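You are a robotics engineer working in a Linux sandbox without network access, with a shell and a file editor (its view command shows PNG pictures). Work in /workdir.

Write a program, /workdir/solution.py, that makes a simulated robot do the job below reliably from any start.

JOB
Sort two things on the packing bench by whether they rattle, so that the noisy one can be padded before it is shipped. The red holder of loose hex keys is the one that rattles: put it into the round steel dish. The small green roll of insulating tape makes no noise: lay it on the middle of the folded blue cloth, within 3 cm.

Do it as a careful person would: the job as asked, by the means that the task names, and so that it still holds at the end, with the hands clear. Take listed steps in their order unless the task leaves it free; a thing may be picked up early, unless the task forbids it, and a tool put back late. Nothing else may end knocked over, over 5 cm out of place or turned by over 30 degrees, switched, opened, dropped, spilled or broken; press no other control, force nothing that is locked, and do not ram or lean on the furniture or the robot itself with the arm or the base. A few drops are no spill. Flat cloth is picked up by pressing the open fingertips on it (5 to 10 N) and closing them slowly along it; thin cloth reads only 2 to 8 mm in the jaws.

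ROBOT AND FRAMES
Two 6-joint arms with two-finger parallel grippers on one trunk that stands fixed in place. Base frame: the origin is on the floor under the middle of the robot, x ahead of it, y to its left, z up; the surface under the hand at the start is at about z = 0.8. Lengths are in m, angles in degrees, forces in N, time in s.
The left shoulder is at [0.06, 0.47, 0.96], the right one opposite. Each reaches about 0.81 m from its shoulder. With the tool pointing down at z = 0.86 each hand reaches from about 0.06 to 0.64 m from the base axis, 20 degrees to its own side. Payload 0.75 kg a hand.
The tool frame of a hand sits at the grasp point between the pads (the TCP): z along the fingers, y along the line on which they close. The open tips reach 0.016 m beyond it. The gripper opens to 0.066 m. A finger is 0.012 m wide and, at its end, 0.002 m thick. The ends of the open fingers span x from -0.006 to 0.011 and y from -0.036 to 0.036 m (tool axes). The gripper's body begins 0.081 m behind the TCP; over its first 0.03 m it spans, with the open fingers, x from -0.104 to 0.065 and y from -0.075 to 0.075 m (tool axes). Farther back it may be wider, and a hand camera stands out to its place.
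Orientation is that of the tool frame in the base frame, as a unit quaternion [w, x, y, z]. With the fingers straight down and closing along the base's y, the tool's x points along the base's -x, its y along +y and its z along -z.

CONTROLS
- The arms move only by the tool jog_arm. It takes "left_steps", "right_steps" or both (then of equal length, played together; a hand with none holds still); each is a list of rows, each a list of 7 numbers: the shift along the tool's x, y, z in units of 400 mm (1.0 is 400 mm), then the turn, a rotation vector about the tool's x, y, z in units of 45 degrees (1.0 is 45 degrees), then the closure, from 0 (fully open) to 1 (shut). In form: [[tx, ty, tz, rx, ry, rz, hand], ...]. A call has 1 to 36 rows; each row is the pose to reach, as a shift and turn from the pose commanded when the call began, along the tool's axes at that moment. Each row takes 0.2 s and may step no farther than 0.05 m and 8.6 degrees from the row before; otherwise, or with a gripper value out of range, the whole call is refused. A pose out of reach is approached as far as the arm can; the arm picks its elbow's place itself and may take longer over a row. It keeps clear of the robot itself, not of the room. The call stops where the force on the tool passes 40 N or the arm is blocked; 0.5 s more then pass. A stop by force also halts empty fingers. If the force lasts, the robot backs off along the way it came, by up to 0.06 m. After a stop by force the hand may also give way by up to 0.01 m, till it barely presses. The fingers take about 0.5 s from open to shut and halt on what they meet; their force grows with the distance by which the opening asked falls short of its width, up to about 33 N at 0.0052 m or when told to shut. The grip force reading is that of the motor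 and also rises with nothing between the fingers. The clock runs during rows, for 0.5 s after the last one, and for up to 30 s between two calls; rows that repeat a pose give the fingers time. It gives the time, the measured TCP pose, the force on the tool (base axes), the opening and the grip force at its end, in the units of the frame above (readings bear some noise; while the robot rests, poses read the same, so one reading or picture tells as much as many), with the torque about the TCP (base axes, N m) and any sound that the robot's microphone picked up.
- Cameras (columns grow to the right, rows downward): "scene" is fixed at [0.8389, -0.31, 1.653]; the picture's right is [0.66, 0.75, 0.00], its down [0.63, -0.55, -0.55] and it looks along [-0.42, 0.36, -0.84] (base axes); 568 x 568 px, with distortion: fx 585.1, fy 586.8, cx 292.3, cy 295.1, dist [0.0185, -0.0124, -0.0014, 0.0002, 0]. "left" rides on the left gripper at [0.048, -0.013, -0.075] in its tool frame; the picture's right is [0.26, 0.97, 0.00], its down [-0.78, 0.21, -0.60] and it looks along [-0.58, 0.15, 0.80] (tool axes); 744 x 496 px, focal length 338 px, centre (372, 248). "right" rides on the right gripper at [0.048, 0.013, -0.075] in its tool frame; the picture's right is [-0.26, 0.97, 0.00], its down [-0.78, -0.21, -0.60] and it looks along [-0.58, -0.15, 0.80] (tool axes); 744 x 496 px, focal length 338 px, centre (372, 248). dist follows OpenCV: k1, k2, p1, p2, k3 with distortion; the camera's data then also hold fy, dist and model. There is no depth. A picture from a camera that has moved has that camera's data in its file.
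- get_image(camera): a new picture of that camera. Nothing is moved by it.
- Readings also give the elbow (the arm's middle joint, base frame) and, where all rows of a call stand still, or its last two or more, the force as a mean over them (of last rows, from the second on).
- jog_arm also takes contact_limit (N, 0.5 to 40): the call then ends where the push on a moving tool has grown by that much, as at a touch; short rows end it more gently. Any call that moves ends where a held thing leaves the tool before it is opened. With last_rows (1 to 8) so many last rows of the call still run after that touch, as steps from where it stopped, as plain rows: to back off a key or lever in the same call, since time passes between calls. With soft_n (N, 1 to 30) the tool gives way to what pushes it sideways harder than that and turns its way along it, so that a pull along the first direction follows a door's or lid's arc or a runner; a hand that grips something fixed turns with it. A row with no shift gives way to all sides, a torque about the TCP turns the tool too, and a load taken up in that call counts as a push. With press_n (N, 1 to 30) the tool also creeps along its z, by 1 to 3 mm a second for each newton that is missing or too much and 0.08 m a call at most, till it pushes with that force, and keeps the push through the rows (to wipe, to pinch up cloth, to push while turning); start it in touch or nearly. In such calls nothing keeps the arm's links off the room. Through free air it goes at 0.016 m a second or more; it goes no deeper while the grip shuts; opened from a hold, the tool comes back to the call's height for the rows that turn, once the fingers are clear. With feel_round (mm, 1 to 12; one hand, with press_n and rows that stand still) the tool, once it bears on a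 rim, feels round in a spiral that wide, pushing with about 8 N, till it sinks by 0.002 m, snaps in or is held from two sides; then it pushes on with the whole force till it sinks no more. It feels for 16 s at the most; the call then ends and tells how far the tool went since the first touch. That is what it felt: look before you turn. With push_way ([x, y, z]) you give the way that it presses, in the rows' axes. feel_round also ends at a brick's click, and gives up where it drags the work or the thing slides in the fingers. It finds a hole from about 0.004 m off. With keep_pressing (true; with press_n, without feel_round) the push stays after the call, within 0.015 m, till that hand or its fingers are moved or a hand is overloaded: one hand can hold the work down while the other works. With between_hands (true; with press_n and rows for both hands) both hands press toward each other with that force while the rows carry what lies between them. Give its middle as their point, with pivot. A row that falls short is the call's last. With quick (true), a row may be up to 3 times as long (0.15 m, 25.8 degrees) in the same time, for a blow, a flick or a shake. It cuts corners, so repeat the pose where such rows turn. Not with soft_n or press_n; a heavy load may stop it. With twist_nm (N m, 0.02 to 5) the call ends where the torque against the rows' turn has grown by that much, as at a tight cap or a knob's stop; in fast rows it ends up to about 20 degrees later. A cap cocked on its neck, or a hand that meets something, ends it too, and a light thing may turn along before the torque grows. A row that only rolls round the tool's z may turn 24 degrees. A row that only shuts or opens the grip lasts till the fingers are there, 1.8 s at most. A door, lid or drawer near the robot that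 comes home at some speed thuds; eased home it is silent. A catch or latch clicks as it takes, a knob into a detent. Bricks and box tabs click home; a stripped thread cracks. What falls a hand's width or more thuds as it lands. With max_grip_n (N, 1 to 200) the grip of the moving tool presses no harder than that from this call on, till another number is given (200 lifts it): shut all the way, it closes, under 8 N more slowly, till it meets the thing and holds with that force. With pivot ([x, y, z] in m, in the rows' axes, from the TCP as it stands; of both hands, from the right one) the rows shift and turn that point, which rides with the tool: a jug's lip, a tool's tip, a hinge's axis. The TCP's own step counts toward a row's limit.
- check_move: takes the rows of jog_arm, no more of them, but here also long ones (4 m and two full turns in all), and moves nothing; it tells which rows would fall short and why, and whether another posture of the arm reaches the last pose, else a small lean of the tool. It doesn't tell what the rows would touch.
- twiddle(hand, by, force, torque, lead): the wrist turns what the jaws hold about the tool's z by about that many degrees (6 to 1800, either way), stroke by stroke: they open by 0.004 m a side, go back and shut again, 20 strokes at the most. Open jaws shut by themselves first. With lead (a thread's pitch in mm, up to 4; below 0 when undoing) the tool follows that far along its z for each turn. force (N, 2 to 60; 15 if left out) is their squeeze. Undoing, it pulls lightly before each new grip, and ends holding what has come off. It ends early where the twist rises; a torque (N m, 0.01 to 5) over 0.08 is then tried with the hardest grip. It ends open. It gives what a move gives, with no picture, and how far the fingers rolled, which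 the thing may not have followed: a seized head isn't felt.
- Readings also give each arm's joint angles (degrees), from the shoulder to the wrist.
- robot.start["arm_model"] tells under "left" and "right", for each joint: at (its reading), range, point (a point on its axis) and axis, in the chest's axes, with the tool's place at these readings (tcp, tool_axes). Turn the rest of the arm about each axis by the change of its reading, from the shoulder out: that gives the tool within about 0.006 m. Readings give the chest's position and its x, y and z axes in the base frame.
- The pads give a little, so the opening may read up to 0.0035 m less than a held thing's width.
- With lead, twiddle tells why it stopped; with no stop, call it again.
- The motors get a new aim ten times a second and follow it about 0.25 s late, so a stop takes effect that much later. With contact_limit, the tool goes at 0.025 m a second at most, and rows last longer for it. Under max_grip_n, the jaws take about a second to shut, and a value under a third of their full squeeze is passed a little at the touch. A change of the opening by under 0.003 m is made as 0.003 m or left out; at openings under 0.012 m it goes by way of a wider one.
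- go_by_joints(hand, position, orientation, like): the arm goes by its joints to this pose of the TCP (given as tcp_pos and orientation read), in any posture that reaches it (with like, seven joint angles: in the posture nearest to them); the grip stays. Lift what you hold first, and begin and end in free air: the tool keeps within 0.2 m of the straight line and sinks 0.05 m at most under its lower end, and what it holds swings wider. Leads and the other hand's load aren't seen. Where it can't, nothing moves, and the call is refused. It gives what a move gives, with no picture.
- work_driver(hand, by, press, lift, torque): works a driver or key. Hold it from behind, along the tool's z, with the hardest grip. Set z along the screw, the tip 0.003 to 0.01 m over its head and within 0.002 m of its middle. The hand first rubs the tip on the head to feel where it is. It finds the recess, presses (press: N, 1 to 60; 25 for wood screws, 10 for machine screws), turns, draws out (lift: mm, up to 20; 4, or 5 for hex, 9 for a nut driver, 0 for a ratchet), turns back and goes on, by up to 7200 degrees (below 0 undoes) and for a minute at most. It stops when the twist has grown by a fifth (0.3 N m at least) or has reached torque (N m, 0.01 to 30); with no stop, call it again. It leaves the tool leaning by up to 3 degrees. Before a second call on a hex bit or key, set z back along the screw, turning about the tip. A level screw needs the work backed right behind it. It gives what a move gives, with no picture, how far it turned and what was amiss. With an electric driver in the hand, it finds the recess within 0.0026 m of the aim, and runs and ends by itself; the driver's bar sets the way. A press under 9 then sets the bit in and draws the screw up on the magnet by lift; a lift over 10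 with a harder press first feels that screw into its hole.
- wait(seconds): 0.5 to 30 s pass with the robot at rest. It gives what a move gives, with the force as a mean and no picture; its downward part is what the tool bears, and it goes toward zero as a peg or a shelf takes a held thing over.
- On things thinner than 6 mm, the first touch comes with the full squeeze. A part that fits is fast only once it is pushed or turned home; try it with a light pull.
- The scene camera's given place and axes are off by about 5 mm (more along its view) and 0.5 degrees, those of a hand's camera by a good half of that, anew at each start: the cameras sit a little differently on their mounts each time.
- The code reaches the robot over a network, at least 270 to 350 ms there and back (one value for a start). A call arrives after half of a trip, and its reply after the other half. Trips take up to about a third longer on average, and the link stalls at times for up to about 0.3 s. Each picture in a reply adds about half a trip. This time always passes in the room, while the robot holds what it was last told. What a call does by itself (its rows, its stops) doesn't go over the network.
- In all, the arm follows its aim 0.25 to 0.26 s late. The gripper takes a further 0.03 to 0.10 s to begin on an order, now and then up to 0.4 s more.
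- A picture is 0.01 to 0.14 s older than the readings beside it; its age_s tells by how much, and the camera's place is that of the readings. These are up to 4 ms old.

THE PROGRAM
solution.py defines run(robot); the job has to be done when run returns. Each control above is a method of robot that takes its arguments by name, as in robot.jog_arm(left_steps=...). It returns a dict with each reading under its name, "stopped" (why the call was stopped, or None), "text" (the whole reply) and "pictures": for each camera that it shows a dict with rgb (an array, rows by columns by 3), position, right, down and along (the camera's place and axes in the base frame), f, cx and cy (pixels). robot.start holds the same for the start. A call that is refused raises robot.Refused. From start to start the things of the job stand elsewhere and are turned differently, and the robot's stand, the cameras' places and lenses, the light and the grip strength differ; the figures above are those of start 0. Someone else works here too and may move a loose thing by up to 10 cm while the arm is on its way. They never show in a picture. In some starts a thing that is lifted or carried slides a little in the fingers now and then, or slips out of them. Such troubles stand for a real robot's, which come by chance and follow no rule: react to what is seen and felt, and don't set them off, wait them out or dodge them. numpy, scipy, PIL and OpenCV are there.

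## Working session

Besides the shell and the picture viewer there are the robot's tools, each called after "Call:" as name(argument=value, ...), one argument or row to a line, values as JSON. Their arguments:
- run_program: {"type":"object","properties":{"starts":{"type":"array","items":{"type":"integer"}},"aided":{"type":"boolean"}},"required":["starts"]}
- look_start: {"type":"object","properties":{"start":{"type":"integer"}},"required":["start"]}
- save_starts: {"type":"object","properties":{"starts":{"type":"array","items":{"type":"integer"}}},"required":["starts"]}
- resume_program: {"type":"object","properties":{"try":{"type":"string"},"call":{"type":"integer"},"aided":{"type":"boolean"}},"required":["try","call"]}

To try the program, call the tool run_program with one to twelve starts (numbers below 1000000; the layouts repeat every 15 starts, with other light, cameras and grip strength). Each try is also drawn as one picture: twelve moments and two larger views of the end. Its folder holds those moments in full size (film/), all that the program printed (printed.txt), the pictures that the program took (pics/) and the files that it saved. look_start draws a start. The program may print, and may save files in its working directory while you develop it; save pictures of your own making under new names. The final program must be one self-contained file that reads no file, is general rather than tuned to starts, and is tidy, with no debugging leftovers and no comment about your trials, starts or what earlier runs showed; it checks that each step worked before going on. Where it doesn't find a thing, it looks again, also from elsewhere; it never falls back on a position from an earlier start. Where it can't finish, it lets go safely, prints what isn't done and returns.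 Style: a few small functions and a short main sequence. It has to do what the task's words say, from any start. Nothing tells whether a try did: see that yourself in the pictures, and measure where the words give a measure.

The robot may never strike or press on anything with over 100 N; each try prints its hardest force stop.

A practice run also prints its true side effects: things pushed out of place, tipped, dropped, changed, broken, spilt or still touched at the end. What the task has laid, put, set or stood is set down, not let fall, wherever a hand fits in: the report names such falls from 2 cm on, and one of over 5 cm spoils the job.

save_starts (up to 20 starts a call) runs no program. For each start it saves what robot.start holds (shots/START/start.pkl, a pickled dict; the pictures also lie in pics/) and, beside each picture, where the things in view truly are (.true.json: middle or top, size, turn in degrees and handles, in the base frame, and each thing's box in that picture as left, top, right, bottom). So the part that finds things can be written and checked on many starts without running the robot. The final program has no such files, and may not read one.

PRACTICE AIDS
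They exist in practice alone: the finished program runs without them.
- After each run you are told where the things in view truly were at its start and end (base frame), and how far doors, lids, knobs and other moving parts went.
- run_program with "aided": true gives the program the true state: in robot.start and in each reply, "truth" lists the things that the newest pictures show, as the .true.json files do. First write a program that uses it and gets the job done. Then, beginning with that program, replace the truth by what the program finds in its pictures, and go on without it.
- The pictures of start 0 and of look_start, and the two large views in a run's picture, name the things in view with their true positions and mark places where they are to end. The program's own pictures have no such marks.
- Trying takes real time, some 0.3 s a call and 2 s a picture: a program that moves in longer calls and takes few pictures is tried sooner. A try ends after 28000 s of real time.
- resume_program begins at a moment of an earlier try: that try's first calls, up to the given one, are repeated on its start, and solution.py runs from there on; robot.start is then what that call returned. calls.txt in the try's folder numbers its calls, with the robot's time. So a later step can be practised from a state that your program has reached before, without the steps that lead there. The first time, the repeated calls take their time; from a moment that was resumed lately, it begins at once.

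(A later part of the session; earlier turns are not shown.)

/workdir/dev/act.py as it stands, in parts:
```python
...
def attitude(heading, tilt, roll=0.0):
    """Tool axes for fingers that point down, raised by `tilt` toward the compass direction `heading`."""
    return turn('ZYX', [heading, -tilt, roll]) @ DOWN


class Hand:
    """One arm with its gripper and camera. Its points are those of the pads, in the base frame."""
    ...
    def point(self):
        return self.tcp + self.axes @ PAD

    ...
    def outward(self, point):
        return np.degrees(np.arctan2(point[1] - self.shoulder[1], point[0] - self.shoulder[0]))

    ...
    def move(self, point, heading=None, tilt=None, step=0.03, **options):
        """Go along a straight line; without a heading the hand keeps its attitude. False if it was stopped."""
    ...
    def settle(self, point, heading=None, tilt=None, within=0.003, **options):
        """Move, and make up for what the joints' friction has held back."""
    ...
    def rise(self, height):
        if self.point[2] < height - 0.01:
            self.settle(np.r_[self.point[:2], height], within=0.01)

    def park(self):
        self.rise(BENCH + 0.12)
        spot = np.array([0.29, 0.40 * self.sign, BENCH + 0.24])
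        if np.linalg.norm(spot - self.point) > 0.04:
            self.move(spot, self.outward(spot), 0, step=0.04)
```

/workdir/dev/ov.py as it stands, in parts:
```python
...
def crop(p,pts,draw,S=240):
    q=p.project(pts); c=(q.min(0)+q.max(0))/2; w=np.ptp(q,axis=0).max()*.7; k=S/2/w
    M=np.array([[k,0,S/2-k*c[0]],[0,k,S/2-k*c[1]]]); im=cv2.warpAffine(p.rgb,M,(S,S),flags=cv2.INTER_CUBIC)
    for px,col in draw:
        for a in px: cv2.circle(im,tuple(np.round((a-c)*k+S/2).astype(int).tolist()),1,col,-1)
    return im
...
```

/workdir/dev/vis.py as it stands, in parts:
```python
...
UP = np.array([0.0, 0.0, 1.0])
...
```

Call:
run_program(
  starts=[10,13,14],
  aided=true,
)

```text
start 10: the program ran to its end; ended at 109 s after 70 calls; force stops 0; side effects: none; picture: runs/005_start10/film.png
truly, at the start (base frame, m): hex key set middle [0.312, 0.187, 0.814], turned 120.0 degrees; steel parts dish middle [0.737, 0.216, 0.821], turned -174.0 degrees; insulating tape middle [0.529, 0.013, 0.809], turned -169.0 degrees; folded cleaning cloth middle [0.485, -0.174, 0.81], turned 76.0 degrees
truly, at the end (base frame, m): hex key set middle [0.389, 0.157, 0.814], turned 123.0 degrees; steel parts dish middle [0.737, 0.216, 0.821], turned -174.0 degrees; insulating tape middle [0.529, 0.013, 0.809], turned -169.0 degrees; folded cleaning cloth middle [0.482, -0.171, 0.81], turned 77.0 degrees; shipping label middle [0.59, -0.54, 0.801], turned -85.0 degrees
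truly, parts that move: tare key slides from 0 (shut) to 2 (open) mm: -0 at the start, -0 to -0 on the way, -0 at the end
1.19), np.float32(0.83), np.float32(1.42)]
   exp ([437.0, -203.0, 901.0], 35, None, 0.0, 0.0)
   held None
92 r d58 dt2.3 at [ 462 -157  883] err [-2  0 -1] [35 24  0] q [38 22 97 -2 38  4] F [-12  -9   1] w0.0  
  pic 22 right call 59 hex [0.389, 0.157, 0.814]123.0 stee[0.737, 0.216, 0.821]-174.0 insu[0.529, 0.013, 0.809]-169.0 fold[0.485, -0.174, 0.81]76.0
   goal ([477.0, -182.0, 797.0], -16, [-0.9, 0.0], 1.5, 0.4)
[np.float32(1.19), np.float32(0.83), np.float32(1.42)]
   exp ([475.0, -175.0, 869.0], 35, None, 0.0, 0.0)
   held ([476.0, -94.0, 868.0], 36, [-2.3, 6.6], 0.4, 0.23)
94 r d29 dt2.0 at [ 468 -152  860] err [4 4 6] [35 25  0] q [38 25 98 -2 33  4] F [3 3 6] w0.0  
96 r d9 dt1.3 at [ 464 -157  854] err [ 1 -1  0] [35 24  0] q [38 25 98 -2 33  5] F [3 4 6] w0.0  
  pic 23 right call 62 hex [0.389, 0.157, 0.814]123.0 stee[0.737, 0.216, 0.821]-174.0 insu[0.529, 0.013, 0.809]-169.0 fold[0.485, -0.174, 0.81]76.0
   goal ([481.0, -182.0, 797.0], -14, [-1.1, 0.1], 1.5, 0.29)
[np.float32(1.19), np.float32(0.83), np.float32(1.42)]
   exp ([478.0, -176.0, 840.0], 35, None, 0.0, 0.0)
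   held None
  pic 24 scene call 63 hex [0.389, 0.157, 0.814]123.0 stee[0.737, 0.216, 0.821]-174.0 insu[0.529, 0.013, 0.809]-169.0 fold[0.485, -0.174, 0.81]76.0
   TEXT ["stopped in row 5 (right hand): the force on the tool changed by as much as was asked; the commanded pose now lies on the row's line, as far along as the tool got"]
99 r d45 dt3.5 at [ 466 -158  827] err [ 2 -1 18] [35 24  0] q [38 28 99 -2 29  5] F [-5 -4 -3] w0.0 stopped in row 5 (right hand): the force on the tool changed by as much as was asked; the commanded pose now lies on the row's line, as far along as the tool got 
  pic 25 right call 65 hex [0.389, 0.157, 0.814]123.0 stee[0.737, 0.216, 0.821]-174.0 insu[0.529, 0.013, 0.809]-169.0 fold[0.484, -0.175, 0.808]76.0
   jaws (0.018,) 0.018 0.0 [ 467. -158.  828.] 
104 r d70 dt1.6 at [ 445 -172  885] err [ 1  2 -7] [35 24  0] q [ 38  18 103  -3  36   5] F [13 10 -4] w18.0  
106 r d120 dt2.1 at [ 403 -203  994] err [-2 -3 -1] [35 23  0] q [ 39   1 103  -2  53   5] F [ 1  0 -9] w65.8  
  pic 26 right call 69 hex [0.389, 0.157, 0.814]123.0 stee[0.737, 0.216, 0.821]-174.0 insu[0.529, 0.013, 0.809]-169.0 fold[0.482, -0.171, 0.81]77.0
   end ([517.0, 4.0, 801.0], 10, [-0.6, 0.2], 0.2, 0.21)
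   endgoal ([466.0, -176.0, 797.0], 77, [-1.3, 0.6], 1.2, 0.67)
109 r d232 dt3.0 at [ 290 -398 1045] err [0 2 5] [17  1  1] q [ 17 -22 114   1  87  -1] F [11  4  3] w65.8

start 13: the program ran to its end; ended at 112 s after 76 calls; force stops 0; side effects: none; picture: runs/005_start13/film.png
truly, at the start (base frame, m): hex key set middle [0.498, 0.189, 0.814], turned -46.0 degrees; steel parts dish middle [0.715, 0.172, 0.821], turned 143.0 degrees; insulating tape middle [0.41, 0.084, 0.809], turned -156.0 degrees; folded cleaning cloth middle [0.449, -0.159, 0.81], turned 107.0 degrees
truly, at the end (base frame, m): hex key set middle [0.404, 0.221, 0.814], turned -45.0 degrees; steel parts dish middle [0.715, 0.172, 0.821], turned 143.0 degrees; insulating tape middle [0.45, -0.171, 0.83], turned -175.0 degrees; folded cleaning cloth middle [0.449, -0.159, 0.81], turned 107.0 degrees
truly, parts that move: tare key slides from 0 (shut) to 2 (open) mm: -0 at the start, -0 to -0 on the way, -0 at the end
, 0.4], 1.3, 0.27)
[np.float32(0.94), np.float32(0.72), np.float32(1.3)]
   exp ([411.0, -202.0, 900.0], 38, None, 0.0, 0.0)
   held ([413.0, -202.0, 900.0], 38, [0.1, -3.6], 0.2, 0.67)
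96 r d58 dt2.2 at [ 433 -152  884] err [-2  1  0] [38 18  0] q [41 21 96 -2 45  4] F [-12 -11   1] w13.8  
  pic 25 right call 65 hex [0.404, 0.221, 0.814]-45.0 stee[0.715, 0.172, 0.821]143.0 insu[0.449, -0.17, 0.879]-175.0 fold[0.449, -0.159, 0.81]107.0
   goal None
[np.float32(0.94), np.float32(0.72), np.float32(1.3)]
   exp ([447.0, -170.0, 870.0], 38, None, 0.0, 0.0)
   held ([449.0, -169.0, 870.0], 38, [-0.0, -4.0], 0.1, 0.67)
98 r d30 dt2.1 at [ 438 -148  858] err [3 4 4] [37 19  0] q [41 24 97 -2 40  4] F [3 4 6] w13.9  
99 r d7 dt1.2 at [ 434 -153  852] err [-1  0 -2] [37 18  0] q [41 24 98 -2 40  4] F [6 6 4] w13.8  
  pic 26 right call 68 hex [0.404, 0.221, 0.814]-45.0 stee[0.715, 0.172, 0.821]143.0 insu[0.45, -0.171, 0.847]-175.0 fold[0.449, -0.159, 0.81]107.0
   goal None
[np.float32(0.94), np.float32(0.72), np.float32(1.3)]
   exp ([448.0, -171.0, 838.0], 38, None, 0.0, 0.0)
   held ([450.0, -171.0, 837.0], 38, [-0.3, -4.8], 0.1, 0.65)
  pic 27 scene call 69 hex [0.404, 0.221, 0.814]-45.0 stee[0.715, 0.172, 0.821]143.0 insu[0.45, -0.171, 0.847]-175.0 fold[0.449, -0.159, 0.81]107.0
   TEXT ["stopped in row 5 (right hand): the force on the tool changed by as much as was asked; the commanded pose now lies on the row's line, as far along as the tool got"]
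103 r d43 dt3.5 at [ 434 -153  833] err [-1 -1 24] [38 18  0] q [41 26 99 -2 37  4] F [-7 -6 -3] w13.8 stopped in row 5 (right hand): the force on the tool changed by as much as was asked; the commanded pose now lies on the row's line, as far along as the tool got 
  pic 28 right call 71 hex [0.404, 0.221, 0.814]-45.0 stee[0.715, 0.172, 0.821]143.0 insu[0.449, -0.171, 0.829]-175.0 fold[0.449, -0.159, 0.809]107.0
   jaws (0.031799999999999995,) 0.0318 0.0 [ 434. -153.  834.] 
107 r d70 dt1.6 at [ 420 -164  895] err [ 3  2 -6] [37 18  0] q [ 41  17 100  -1  45   4] F [14 11 -4] w31.8  
109 r d120 dt2.0 at [ 389 -190 1008] err [-2 -4 -2] [37 17  0] q [41  4 96 -2 63  4] F [ 0 -1 -9] w65.8  
  pic 29 right call 75 hex [0.404, 0.221, 0.814]-45.0 stee[0.715, 0.172, 0.821]143.0 insu[0.45, -0.171, 0.83]-175.0 fold[0.449, -0.159, 0.81]107.0
   end None
   endgoal ([439.0, -154.0, 803.0], 15, [-0.6, 0.6], 1.2, 0.44)
112 r d234 dt3.0 at [ 294 -399 1043] err [4 1 3] [17  1  1] q [ 16 -22 114   1  86  -2] F [12  4  4] w65.8

start 14: the program ran to its end; ended at 109 s after 68 calls; force stops 1, the hardest at 40 N; side effects: none; picture: runs/005_start14/film.png
truly, at the start (base frame, m): hex key set middle [0.328, 0.055, 0.814], turned 178.0 degrees; steel parts dish middle [0.563, 0.272, 0.821], turned 173.0 degrees; insulating tape middle [0.465, 0.075, 0.809], turned -35.0 degrees; folded cleaning cloth middle [0.458, -0.127, 0.81], turned -94.0 degrees; tare key middle [0.645, -0.275, 0.85], slid to -0.0 (shut 0.0, open 0.002)
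truly, at the end (base frame, m): hex key set middle [0.569, 0.272, 0.828], turned 158.0 degrees; steel parts dish middle [0.563, 0.272, 0.821], turned 172.0 degrees; insulating tape middle [0.46, -0.123, 0.83], turned -43.0 degrees; folded cleaning cloth middle [0.453, -0.124, 0.81], turned -93.0 degrees; shipping label middle [0.54, -0.54, 0.801], turned -85.0 degrees; pen middle [0.53, 0.6, 0.805], turned -96.0 degrees; tare key middle [0.645, -0.275, 0.85], slid to -0.0 (shut 0.0, open 0.002); marker pen middle [0.6, 0.58, 0.809], turned -82.0 degrees; shipping label middle [0.63, -0.53, 0.801], turned -94.0 degrees
truly, parts that move: tare key slides from 0 (shut) to 2 (open) mm: -0 at the start, -0 to -0 on the way, -0 at the end
98.0], -7, [-3.5, -4.1], 0.4, 0.38)
[np.float32(1.2), np.float32(0.78), np.float32(1.54)]
   exp ([467.0, -132.0, 869.0], 40, None, 0.0, 0.0)
   held ([467.0, -132.0, 870.0], 40, [-0.3, -3.2], 0.2, 0.62)
   TEXT ['stops so far: 1, the hardest at 40 N']
94 r d29 dt2.0 at [ 456 -111  860] err [4 3 6] [39 27  0] q [43 27 94 -2 32  5] F [3 3 5] w15.1  
   TEXT ['stops so far: 1, the hardest at 40 N']
95 r d8 dt1.3 at [ 452 -114  853] err [ 1  0 -1] [40 26  0] q [43 27 95 -2 32  4] F [4 4 5] w15.1  
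  pic 21 right call 60 hex [0.569, 0.272, 0.828]158.0 stee[0.563, 0.272, 0.821]172.0 insu[0.465, -0.126, 0.852]-45.0 fold[0.458, -0.127, 0.81]-94.0
   goal ([461.0, -129.0, 793.0], -9, [1.0, -1.3], 3.2, 0.35)
[np.float32(1.2), np.float32(0.78), np.float32(1.54)]
   exp ([467.0, -132.0, 839.0], 40, None, 0.0, 0.0)
   held ([468.0, -132.0, 840.0], 40, [-1.3, -4.0], 0.2, 0.65)
  pic 22 scene call 61 hex [0.569, 0.272, 0.828]158.0 stee[0.563, 0.272, 0.821]172.0 insu[0.465, -0.126, 0.851]-45.0 fold[0.458, -0.127, 0.81]-94.0
   TEXT ['stops so far: 1, the hardest at 40 N', "stopped in row 5 (right hand): the force on the tool changed by as much as was asked; the commanded pose now lies on the row's line, as far along as the tool got"]
99 r d44 dt3.5 at [ 452 -113  829] err [ 0  1 20] [40 27  0] q [43 29 97 -3 27  5] F [ 2  2 -3] w15.1 stopped in row 5 (right hand): the force on the tool changed by as much as was asked; the commanded pose now lies on the row's line, as far along as the tool got 
  pic 23 right call 63 hex [0.569, 0.272, 0.828]158.0 stee[0.563, 0.272, 0.821]172.0 insu[0.464, -0.125, 0.828]-44.0 fold[0.458, -0.127, 0.808]-94.0
   TEXT ['stops so far: 1, the hardest at 40 N']
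   jaws (0.0331,) 0.0329 0.1 [ 452. -114.  830.] 
   TEXT ['stops so far: 1, the hardest at 40 N']
104 r d70 dt1.7 at [ 431 -134  886] err [ 3 -1 -6] [40 26  0] q [ 43  19 101  -3  34   5] F [14 12 -4] w33.1  
   TEXT ['stops so far: 1, the hardest at 40 N']
106 r d120 dt2.0 at [ 387 -167  993] err [-4  0 -1] [40 25  0] q [ 44   2 103  -3  50   5] F [ 6  6 -4] w66.1  
  pic 24 right call 67 hex [0.569, 0.272, 0.828]158.0 stee[0.563, 0.272, 0.821]172.0 insu[0.46, -0.123, 0.83]-43.0 fold[0.453, -0.124, 0.81]-93.0
   end ([454.0, -127.0, 813.0], 34, [-1.5, 0.9], 0.2, 1.0)
   endgoal ([444.0, -130.0, 796.0], 85, [-1.6, 0.6], 1.5, 0.56)
   TEXT ['stops so far: 1, the hardest at 40 N']
109 r d257 dt3.2 at [ 292 -400 1043] err [2 0 3] [17  1  1] q [ 16 -22 114   1  87  -1] F [12  5  4] w66.1
```

```bash
cd /workdir; cat > dev/mont.py <<'EOF'
import sys,glob
from PIL import Image,ImageDraw
d=sys.argv[1]; f=[x for x in sorted(glob.glob(d+'/pics/*.png')) if '/000_' not in x]
idx=[int(a) for a in sys.argv[2].split(',')] if len(sys.argv)>2 else range(len(f))
W,H=372,248; C=5
M=Image.new('RGB',(W*C,H*((len(idx)+C-1)//C)))
for n,i in enumerate(idx):
    im=Image.open(f[i]); im.thumbnail((W,H)); ImageDraw.Draw(im).text((3,3),str(i),fill=(255,255,0))
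    M.paste(im,(W*(n%C),H*(n//C)))
M.save('/tmp/m.png')
EOF
grep -v "^\[np" runs/005_start10/printed.txt | cut -c1-175 | sed 's/stee\[.*//' | head -72; python3 dev/mont.py runs/005_start10
```

```text
mount [-1.17177181  1.3517576  -0.87640966] [0.10913243 3.05283685 0.81942681]
3 r d333 dt3.3 at [ 293 -397 1038] err [ 3  3 -2] [17  0  1] q [ 17 -21 114   1  87   0] F [11  5  6] w66.1  
  pic 0 scene call 2 hex [0.312, 0.187, 0.814]120.0 
tilt 38 heading -58.636325561836095 -48.00076536351911
9 l d163 dt5.7 at [268 254 903] err [-2 -2  0] [-59  38   0] q [ 37 -20 150  44  19 -60] F [ 9 -9  0] w66.1  
  pic 1 left call 4 hex [0.312, 0.187, 0.814]120.0 
   look ([315.0, 182.0, 803.0], -58, [-1.3, -1.6], 0.2, 1.0)
11 l d73 dt2.3 at [296 216 855] err [0 4 5] [-58  39   0] q [  41   -2  146   98   11 -112] F [-6  9  2] w66.1  
13 l d6 dt1.3 at [296 212 849] err [ 0  0 -1] [-59  38   0] q [  42    0  146  104   10 -118] F [-7  9  4] w66.1  
  pic 2 left call 7 hex [0.389, 0.156, 0.814]123.0 
   look ([385.0, 153.0, 800.0], -56, [-1.2, -1.1], 0.3, 0.75)
15 l d70 dt2.5 at [339 216 893] err [ -2   0 -10] [-55  37  -1] q [ 36  -3 136  45  18 -60] F [-2 -1 -9] w66.1  
16 l d11 dt1.2 at [342 216 903] err [0 0 0] [-56  38   0] q [ 35  -5 136  44  18 -59] F [-1 -2 -9] w66.1  
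  pic 3 left call 10 hex [0.389, 0.156, 0.814]123.0 
   look ([389.0, 151.0, 802.0], -55, [-1.4, -1.0], 0.3, 0.73)
19 l d70 dt2.4 at [372 179 859] err [ 2 -1  9] [-56  39   0] q [ 38   9 130  75  11 -88] F [-8  8  6] w66.1  
20 l d10 dt1.3 at [372 179 852] err [ 2 -1  2] [-55  39   0] q [ 38  10 130  77  11 -91] F [-3  4  4] w66.1  
  pic 4 left call 13 hex [0.389, 0.156, 0.814]123.0 
   look ([385.0, 153.0, 800.0], 125, [-0.8, -1.5], 0.1, 0.52)
22 l d8 dt2.0 at [368 180 849] err [ 2 -1  1] [-56  38   0] q [ 38  10 130  73  11 -86] F [ 4  0 -1] w66.1  
  pic 5 left call 15 hex [0.389, 0.156, 0.814]123.0 
   look ([386.0, 151.0, 801.0], 125, [-1.0, -1.6], 0.2, 0.6)
   TEXT ["stopped in row 2 (left hand): the force on the tool changed by as much as was asked; the commanded pose now lies on the row's line, as far along as the tool got"]
24 l d40 dt2.3 at [366 179 839] err [-14  20  22] [-55  36   0] q [ 39  12 130  73  10 -86] F [ 9 -9 -8] w66.1 stopped in row 2 (left hand): the force on the tool changed by a
  pic 6 left call 17 hex [0.389, 0.156, 0.814]123.0 
   bottom ([386.0, 151.0, 800.0], 124, [-0.7, -1.2], 0.3, 0.83)
   jaws (0,) 0.0354 33.0 [365. 180. 839.] 
   TEXT ['stopped in row 3 (left hand): the held thing left the tool; the commanded pose is now the measured one']
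29 l d51 dt1.8 at [364 182 883] err [-2  2 -7] [-55  36   0] q [ 39   5 128  38  16 -50] F [ 0 -1  1] w0.0 stopped in row 3 (left hand): the held thing left the tool; the comm
   exp ([369.0, 174.0, 867.0], -55, None, 0.0, 0.0)
  pic 7 left call 20 hex [0.389, 0.157, 0.814]123.0 
   held None
33 l d267 dt3.6 at [613 264 914] err [-3  1 -2] [-20  38   0] q [20 28 86  0 29  0] F [-18   6  -1] w0.0  
  pic 8 left call 22 hex [0.389, 0.157, 0.814]123.0 
   goal ([743.0, 212.0, 801.0], 0, [0.5, -0.5], 0.0, 0.48)
   exp ([622.0, 260.0, 898.0], -20, None, 0.0, 0.0)
   held None
37 l d73 dt4.4 at [684 238 917] err [ 2 -1  1] [-20  38   0] q [20 43 58  0 42  0] F [-16   6   0] w0.0  
  pic 9 left call 24 hex [0.389, 0.157, 0.814]123.0 
   goal ([740.0, 212.0, 802.0], 0, [0.3, 0.5], 0.0, 0.57)
   exp ([693.0, 234.0, 901.0], -20, None, 0.0, 0.0)
   held None
40 l d57 dt3.2 at [729 221 887] err [0 0 1] [-20  38   0] q [20 60 32  0 50  0] F [-25  10   0] w0.0  
  pic 10 left call 26 hex [0.389, 0.157, 0.814]123.0 
   goal ([742.0, 212.0, 803.0], 0, [1.1, -1.0], 0.0, 0.46)
   exp ([738.0, 217.0, 871.0], -20, None, 0.0, 0.0)
   held None
44 l d31 dt4.0 at [728 221 859] err [0 0 3] [-20  38   0] q [20 60 36  0 45  0] F [ 9 -4  6] w0.0  
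  pic 11 left call 28 hex [0.389, 0.157, 0.814]123.0 
   goal ([740.0, 211.0, 803.0], 0, [-0.3, -0.2], 0.0, 0.38)
   exp ([738.0, 218.0, 843.0], -20, None, 0.0, 0.0)
   held None
  pic 12 scene call 29 hex [0.389, 0.157, 0.814]123.0 
   TEXT ["stopped in row 1 (left hand): the force on the tool changed by as much as was asked; the commanded pose now lies on the row's line, as far along as the tool got"]
48 l d48 dt3.7 at [727 221 861] err [-1  0 50] [-20  38   0] q [20 60 36  0 46  0] F [-25   9  -1] w0.0 stopped in row 1 (left hand): the force on the tool changed by as much 
  pic 13 left call 31 hex [0.389, 0.157, 0.814]123.0 
   jaws (0.018,) 0.018 0.1 [727. 222. 861.] 
52 l d70 dt1.7 at [687 236 897] err [  0   0 -19] [-20  36   0] q [20 46 56  0 42  0] F [ 28 -11  -1] w18.0  
54 l d120 dt2.1 at [623 262 998] err [3 1 4] [-20  37   0] q [20 26 72  0 46  0] F [19 -7  1] w65.5  
  pic 14 left call 35 hex [0.389, 0.157, 0.814]123.0 
   end None
   endgoal ([744.0, 216.0, 805.0], 0, [0.4, -0.4], 0.0, 0.83)
61 l d363 dt6.8 at [ 287  401 1048] err [-3  1  8] [-17   2   0] q [ 17 -24 115   0  87   0] F [10 -3  4] w65.5  
  pic 15 scene call 37 hex [0.389, 0.157, 0.814]123.0 
tilt 24 heading 45.978329670064724 47.937958307660686
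66 r d454 dt4.9 at [482  -5 912] err [ 2 -3 -3] [46 23  0] q [48 44 52 -2 61  3] F [-18 -21  -3] w37.1  
68 r d5 dt1.3 at [480  -2 909] err [ 1  1 -5] [46 24  0] q [48 44 53 -1 60  3] F [ 9 10  4] w37.1  
69 r d5 dt1.2 at [478  -4 903] err [ -2  -1 -11] [46 23  0] q [48 44 54 -1 59  3] F [18 19  2] w37.1  
70 r d11 dt1.3 at [477  -3 907] err [-2  0 -7] [46 23  0] q [48 44 54 -1 60  3] F [13 14 -2] w37.1  
  pic 16 right call 42 hex [0.389, 0.157, 0.814]123.0 
   look ([528.0, 7.0, 799.0], 40, [-0.6, -1.5], 0.1, 1.0)
72 r d63 dt2.4 at [502  14 873] err [ 1  3 23] [46 25  0] q [48 52 46 -1 57  2] F [-19 -21   0] w37.1  
```

View /tmp/m.png

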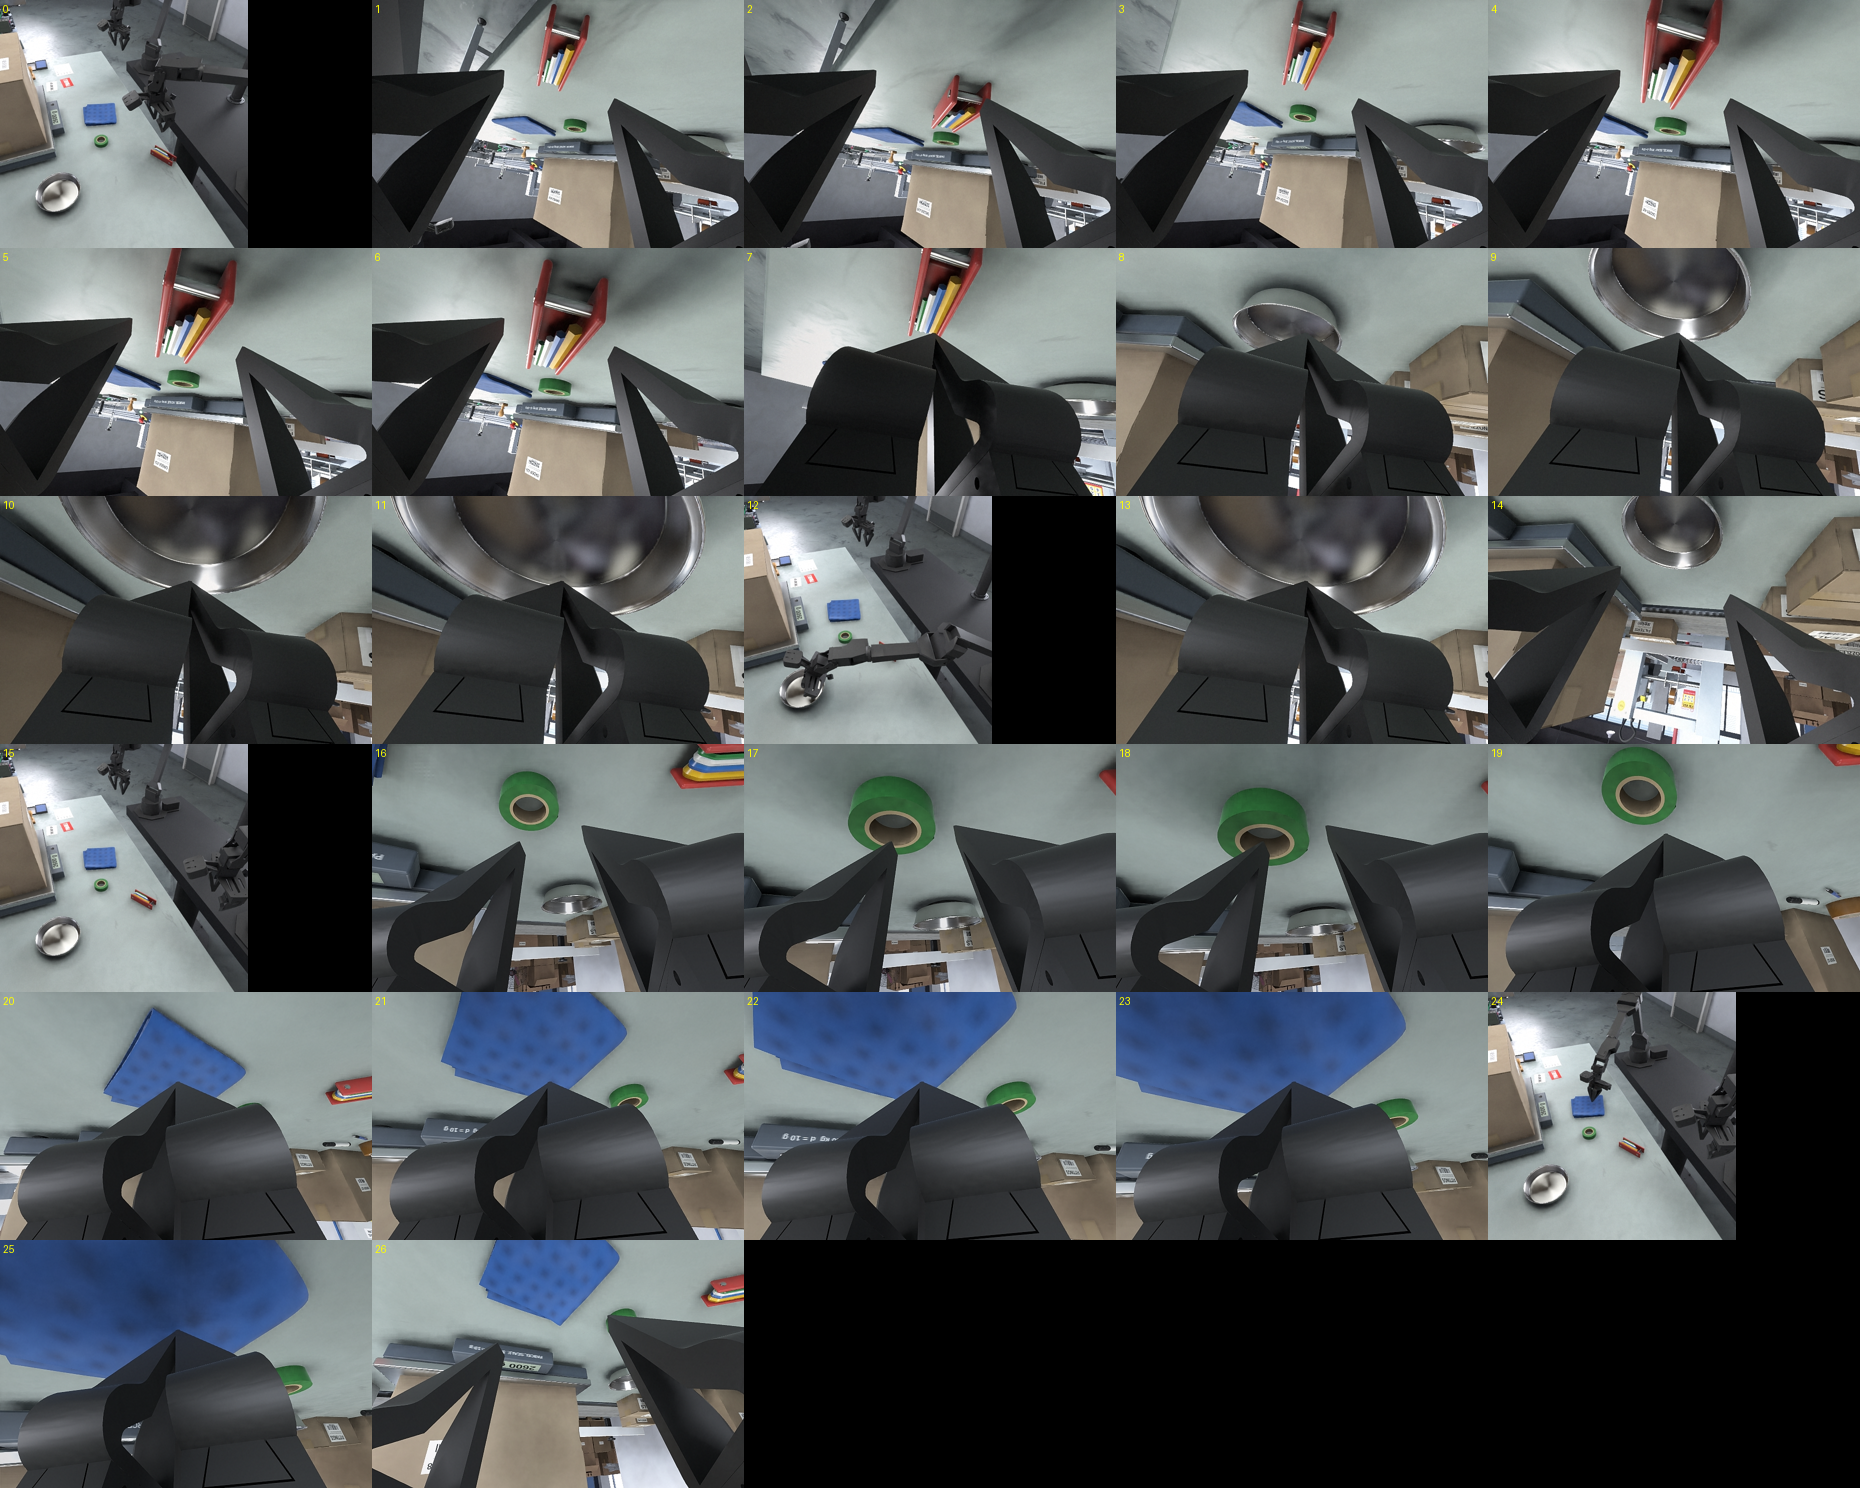

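```bash
cd /workdir; F() { grep -v "^\[np\|TEXT\|  exp" $1/printed.txt | sed 's/stee\[.*//; s/stopped in row/STOP/; s/(left hand): //; s/(right hand): //' | cut -c1-150; }; F runs/005_start14 | sed -n '4,48p'; echo; F runs/005_start13 | sed -n '4,30p' | grep -v pic;  python3 dev/mont.py runs/005_start14 3,4,5,6,7,8,9,10,11,12,15,16,17,18,19,20,21,22,23,24
```

```text
tilt 0 heading -1.585924045893492 -57.9197906140596
8 l d256 dt4.7 at [321  55 927] err [-1  4  1] [-2  0  0] q [58 30 72  0 79 56] F [-11  17  -2] w66.1  
9 l d4 dt1.2 at [323  50 927] err [ 0 -1  1] [-2  0  0] q [58 30 70  0 79 56] F [-11  19  -4] w66.1  
  pic 1 left call 5 hex [0.328, 0.055, 0.814]178.0 
   look ([322.0, 46.0, 804.0], 178, [1.1, -0.2], 0.2, 0.48)
11 l d68 dt2.4 at [314  43 863] err [ 3 -3  3] [-2  1 -1] q [59 33 78  0 68 57] F [ 2 -4  6] w66.1  
13 l d5 dt1.3 at [313  45 860] err [ 1 -2  0] [-2  0  0] q [59 34 78  0 68 57] F [ 2 -3  3] w66.1  
  pic 2 left call 8 hex [0.328, 0.055, 0.814]178.0 
   look ([325.0, 48.0, 799.0], 178, [1.4, -0.5], 0.3, 1.0)
15 l d6 dt1.9 at [312  48 855] err [-2  0  0] [-2  0  0] q [59 34 79  0 68 56] F [ 1 -2  4] w66.1  
  pic 3 left call 10 hex [0.328, 0.055, 0.814]178.0 
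   look ([325.0, 48.0, 799.0], 178, [1.6, -0.1], 0.3, 1.0)
18 l d40 dt3.3 at [315  50 816] err [0 1 1] [-2  0  0] q [58 37 80  0 63 56] F [ 2 -4  6] w66.1  
  pic 4 left call 12 hex [0.328, 0.055, 0.814]178.0 
   bottom ([324.0, 49.0, 800.0], 179, [0.2, -0.7], 0.3, 0.79)
   jaws (0,) 0.0356 29.3 [315.  51. 816.] 
22 l d74 dt1.7 at [311  57 864] err [ -4   7 -26] [-2 -2  3] q [58 34 77  0 73 56] F [  0   2 -11] w35.6  
24 l d28 dt1.2 at [315  51 889] err [ 0  0 -1] [-2 -2  3] q [58 34 72  0 78 56] F [ -2   1 -11] w35.6  
  pic 5 left call 16 hex [0.329, 0.057, 0.888]177.0 
   held ([325.0, 51.0, 872.0], -2, [1.1, 0.6], 0.3, 0.85)
27 l d298 dt3.7 at [448 310 918] err [ 0 -6  2] [-21   0  -2] q [21 16 94  2 69 -1] F [ 9 -4 -7] w35.6  
28 l d6 dt1.2 at [450 317 917] err [2 0 1] [-22   0   0] q [21 16 95  0 69  0] F [18 -8 -2] w35.6  
  pic 6 left call 19 hex [0.46, 0.316, 0.916]158.0 
   goal ([579.0, 267.0, 800.0], 0, [1.7, -0.4], 0.0, 0.32)
   held ([460.0, 312.0, 901.0], -22, [-0.6, -0.8], 0.4, 0.81)
34 l d68 dt5.4 at [509 292 929] err [-4  2 13] [-22   2   0] q [22 27 76  0 76  0] F [-19   9  -6] w35.6  
35 l d14 dt1.3 at [514 291 915] err [ 1  0 -1] [-22   0   0] q [22 30 74  0 76  0] F [-19   8  -5] w35.6  
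  pic 7 left call 22 hex [0.524, 0.29, 0.914]158.0 
   goal ([560.0, 278.0, 798.0], 0, [2.9, 0.5], 0.0, 0.28)
   held ([524.0, 286.0, 898.0], -22, [-1.6, -1.7], 0.3, 0.88)
38 l d57 dt2.9 at [561 271 885] err [ 1 -1 -1] [-22   0   0] q [22 43 57  0 81  0] F [-26  10  -4] w35.6  
  pic 8 left call 24 hex [0.571, 0.27, 0.884]158.0 
   goal ([564.0, 269.0, 802.0], 0, [1.0, -1.1], 0.0, 0.31)
   held ([570.0, 267.0, 869.0], -22, [-1.6, -0.6], 0.3, 0.58)
42 l d29 dt3.5 at [563 270 862] err [ 3 -2  6] [-22   0   0] q [22 44 59  0 76  0] F [ 5 -2  4] w35.6  
43 l d7 dt1.2 at [560 273 853] err [ 0  1 -3] [-22   0   0] q [21 44 61  0 75  0] F [ 8 -4  4] w35.6  
  pic 9 left call 27 hex [0.569, 0.272, 0.851]158.0 
   goal ([567.0, 268.0, 802.0], 0, [1.7, -0.4], 0.0, 0.33)
   held ([568.0, 269.0, 836.0], -22, [-2.0, -0.7], 0.3, 0.58)
  pic 10 scene call 28 hex [0.569, 0.272, 0.851]158.0 
47 l d42 dt4.5 at [559 273 829] err [ 0  1 18] [-22   0   0] q [22 45 63  0 72  0] F [-11   5  -2] w35.5 STOP 6 the force on the tool changed by as mu
  pic 11 left call 30 hex [0.569, 0.272, 0.828]158.0 
   jaws (0.05349999999999999,) 0.0535 0.0 [557. 274. 830.] 
52 l d70 dt1.6 at [556 274 882] err [ -2   1 -18] [-22  -3   0] q [22 44 56  0 83  0] F [-2  1 -8] w53.5  
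54 l d120 dt2.2 at [ 559  273 1024] err [-2  1 21] [-21   0   0] q [ 22  48  20   0 112   0] F [-21   8  -8] w65.5  

tilt 38 heading -45.351814637843596 -33.050468801139004
9 l d255 dt5.2 at [448 233 906] err [ 2 -3  3] [-46  39   0] q [ 26   7 120  39  20 -53] F [ 1 -1  6] w66.0  
10 l d5 dt1.3 at [446 236 901] err [-1  0 -2] [-45  38   0] q [ 26   7 121  38  19 -51] F [ 0 -1  0] w66.0  
   look ([499.0, 192.0, 801.0], 136, [0.3, -2.1], 0.2, 0.52)
12 l d63 dt2.4 at [469 221 847] err [-5  5 -2] [-44  38   0] q [ 27  18 117  53  13 -66] F [-9  7  7] w66.0  
14 l d7 dt1.4 at [475 215 851] err [ 1 -1  2] [-44  38   0] q [ 28  19 116  49  13 -61] F [-8  6  5] w66.0  
   look None
16 l d139 dt2.7 at [417 273 951] err [ 5 -3 -8] [-44  38   0] q [ 22  -6 125  29  28 -44] F [12 -6 -3] w66.0  
18 l d10 dt1.3 at [412 277 959] err [0 1 0] [-44  38   0] q [ 22  -7 126  28  29 -43] F [12 -7 -4] w66.0  
   look None
20 l d1 dt1.9 at [412 278 959] err [-1  2  0] [-44  38   0] q [ 22  -8 126  28  29 -42] F [12 -4 -1] w66.0  
   look None
22 l d2 dt1.8 at [413 275 959] err [0 0 0] [-44  38   0] q [ 22  -8 126  28  28 -43] F [13 -4  1] w66.0  
   look None
23 l d1 dt1.9 at [411 276 958] err [-2  0 -1] [-44  38   0] q [ 22  -8 126  28  28 -42] F [ 7 -3 -7] w66.0  
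   look None
25 l d2 dt1.9 at [411 276 958] err [-2  0 -1] [-44  38   0] q [ 22  -8 126  28  28 -42] F [ 7 -2 -4] w66.0  
   look None
27 l d2 dt1.8 at [411 275 960] err [-2 -1  1] [-44  38   0] q [ 22  -8 126  29  29 -43] F [-1 -1 -8] w66.0  
```

View /tmp/m.png

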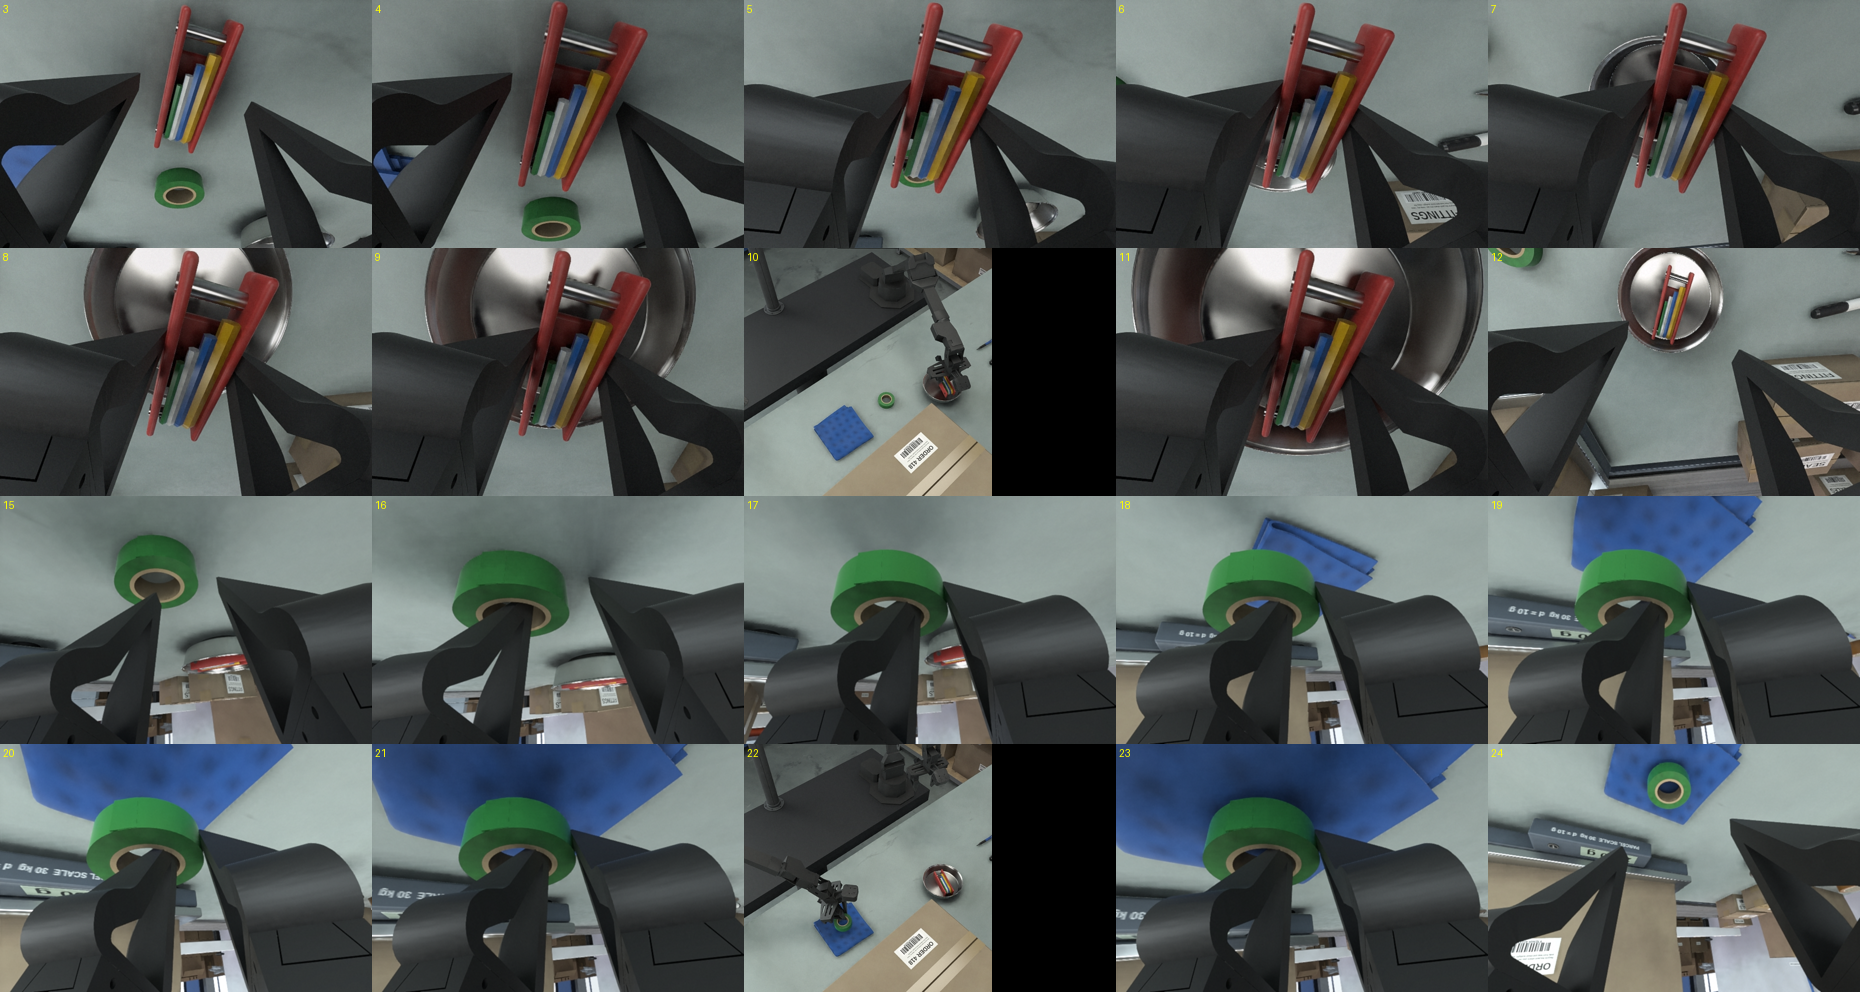

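```bash
cd /workdir; grep -n -B1 -A2 "force on the tool passed\|stops so far" runs/005_start14/printed.txt | head -8 | cut -c1-420; python3 - <<'EOF'
import pickle
L=pickle.load(open('runs/005_start14/log.pkl','rb'))
for k in (9,11,12,24):
    print(k,[t for t in L[k][4] if t['name'][:4] in('hex ','insu','fold')])
EOF
python3 -c "
from PIL import Image
import glob
f=[x for x in sorted(glob.glob('runs/005_start14/pics/*.png')) if '/000_' not in x]
M=Image.new('RGB',(1400,500))
M.paste(Image.open(f[12]).crop((250,0,500,220)).resize((568,500),Image.LANCZOS),(0,0))
M.paste(Image.open(f[11]),(600,0))
M.save('/tmp/m.png')"
```

```text
80-81 r d22 dt1.0 at [448  87 916] err [ 2  2 26] [53 27  0] q [56 64 14 -1 75  2] F [-6 -8  2] w15.5  
81:   TEXT ['stops so far: 1, the hardest at 40 N', 'stopped in row 2 (right hand): the force on the tool passed its limit at 40 N (the readings are from after the stop); the commanded pose is now the measured one']
82:82 r d27 dt1.9 at [445  83 863] err [ -1  -2 -27] [53 25  0] q [56 61 30 -1 64  2] F [6 8 2] w15.5 stopped in row 2 (right hand): the force on the tool passed its limit at 40 N (the readings are from after the stop); the commanded pose is now the measured one 
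83-   exp ([464.0, 69.0, 849.0], 53, None, 0.0, 0.0)
84-  pic 17 right call 50 hex [0.569, 0.272, 0.828]158.0 stee[0.563, 0.272, 0.821]172.0 insu[0.461, 0.073, 0.861]-33.0 fold[0.458, -0.127, 0.81]-94.0
85-   held ([463.0, 69.0, 850.0], 53, [-0.6, -1.5], 0.2, 0.6)
86:   TEXT ['stops so far: 1, the hardest at 40 N']
87-86 r d291 dt3.7 at [ 361 -189  910] err [ 1  1 -4] [40 26  1] q [ 44   2 120  -2  32   5] F [13 10 -2] w15.3  
9 [{'name': 'hex key set', 'centre': [0.569, 0.272, 0.851], 'size': [0.105, 0.036, 0.028], 'yaw': 158.0, 'tilt': 2, 'foot_top_z': [0.836, 0.867]}, {'name': 'insulating tape', 'centre': [0.465, 0.075, 0.809], 'size': [0.062, 0.062, 0.019], 'yaw': -35.0, 'tilt': 0, 'foot_top_z': [0.8, 0.819]}, {'name': 'folded cleaning cloth', 'centre': [0.458, -0.127, 0.81], 'size': [0.161, 0.168, 0.02], 'yaw': -94.0, 'tilt': 0, 'foot_top_z': [0.8, 0.82]}]
11 [{'name': 'hex key set', 'centre': [0.569, 0.272, 0.828], 'size': [0.105, 0.036, 0.028], 'yaw': 158.0, 'tilt': 0, 'foot_top_z': [0.814, 0.842]}, {'name': 'insulating tape', 'centre': [0.465, 0.075, 0.809], 'size': [0.062, 0.062, 0.019], 'yaw': -35.0, 'tilt': 0, 'foot_top_z': [0.8, 0.819]}, {'name': 'folded cleaning cloth', 'centre': [0.458, -0.127, 0.81], 'size': [0.161, 0.168, 0.02], 'yaw': -94.0, 'tilt': 0, 'foot_top_z': [0.8, 0.82]}]
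12 [{'name': 'hex key set', 'centre': [0.569, 0.272, 0.828], 'size': [0.105, 0.036, 0.028], 'yaw': 158.0, 'tilt': 0, 'foot_top_z': [0.814, 0.842]}, {'name': 'insulating tape', 'centre': [0.465, 0.075, 0.809], 'size': [0.062, 0.062, 0.019], 'yaw': -35.0, 'tilt': 0, 'foot_top_z': [0.8, 0.819]}, {'name': 'folded cleaning cloth', 'centre': [0.458, -0.127, 0.81], 'size': [0.161, 0.168, 0.02], 'yaw': -94.0, 'tilt': 0, 'foot_top_z': [0.8, 0.82]}]
24 [{'name': 'hex key set', 'centre': [0.569, 0.272, 0.828], 'size': [0.105, 0.036, 0.028], 'yaw': 158.0, 'tilt': 0, 'foot_top_z': [0.814, 0.842]}, {'name': 'insulating tape', 'centre': [0.46, -0.123, 0.83], 'size': [0.062, 0.062, 0.019], 'yaw': -43.0, 'tilt': 0, 'foot_top_z': [0.82, 0.839]}, {'name': 'folded cleaning cloth', 'centre': [0.453, -0.124, 0.81], 'size': [0.161, 0.168, 0.02], 'yaw': -93.0, 'tilt': 0, 'foot_top_z': [0.8, 0.82]}]
```

View /tmp/m.png

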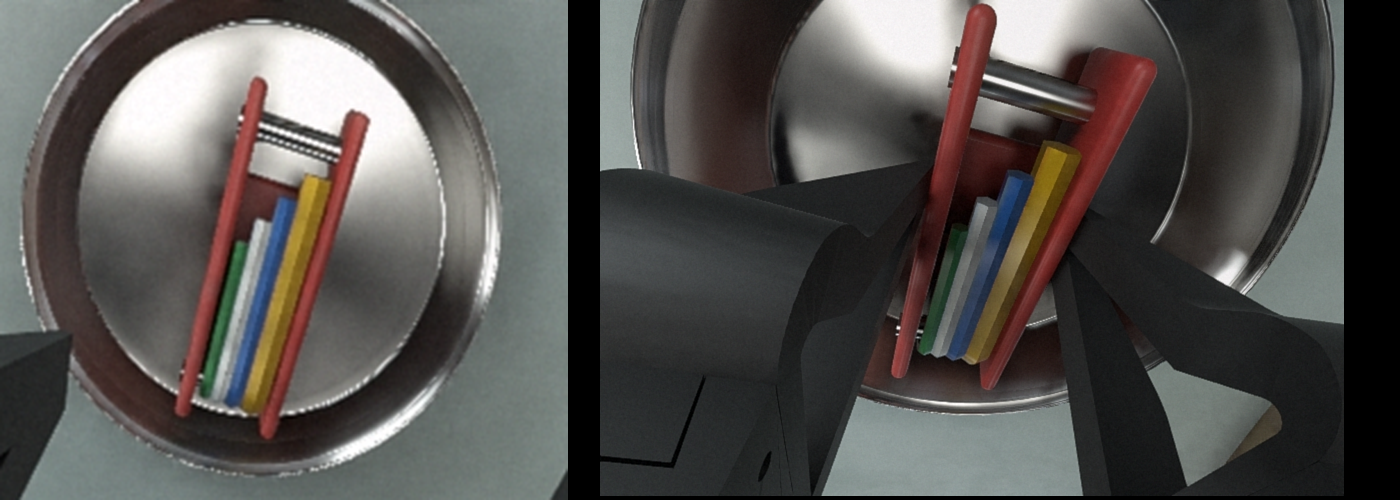

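```bash
cd /workdir; cat > dev/exp.py <<'EOF'

def run(robot):
    R = dict(robot.start)
    L, Rr = Hand(robot, R, 'left'), Hand(robot, R, 'right')
    Rr.park()
    for phi in (0, 4):
        L.park()
        p = np.array([0.31, 0.21, 0.87]); h = L.outward(p) + phi
        print('phi', phi)
        L.settle(p - 0.07 * attitude(h, 42)[:, 2], h, 42)
        L.settle(p, h, 42)
        L.settle(p + [0.006, 0.008, 0], h - 2, 42)
        L.rise(0.92)
        q = np.array([0.66, 0.25, 0.92])
        L.settle(q, L.outward(q), 42)
    L.park()
    for p, t in ((np.array([0.62, 0.33, 0.85]), 25), (np.array([0.36, 0.30, 0.85]), 0)):
        L.settle(p + 0.06 * UP, L.outward(p), t)
        for k in range(5): L.move(L.point - 0.016 * UP, step=0.006)
        for k in range(9):
            L.move(L.point - 0.005 * UP, step=0.006)
            print(np.round(L.point[2] * 1000, 1), R['left_ft_force'])
            if R['left_ft_force'][2] > 18: break
        L.rise(0.95)
EOF
cat dev/vis.py dev/act.py dev/exp.py dev/dbg.py > solution.py
```

```text
(no output)
```

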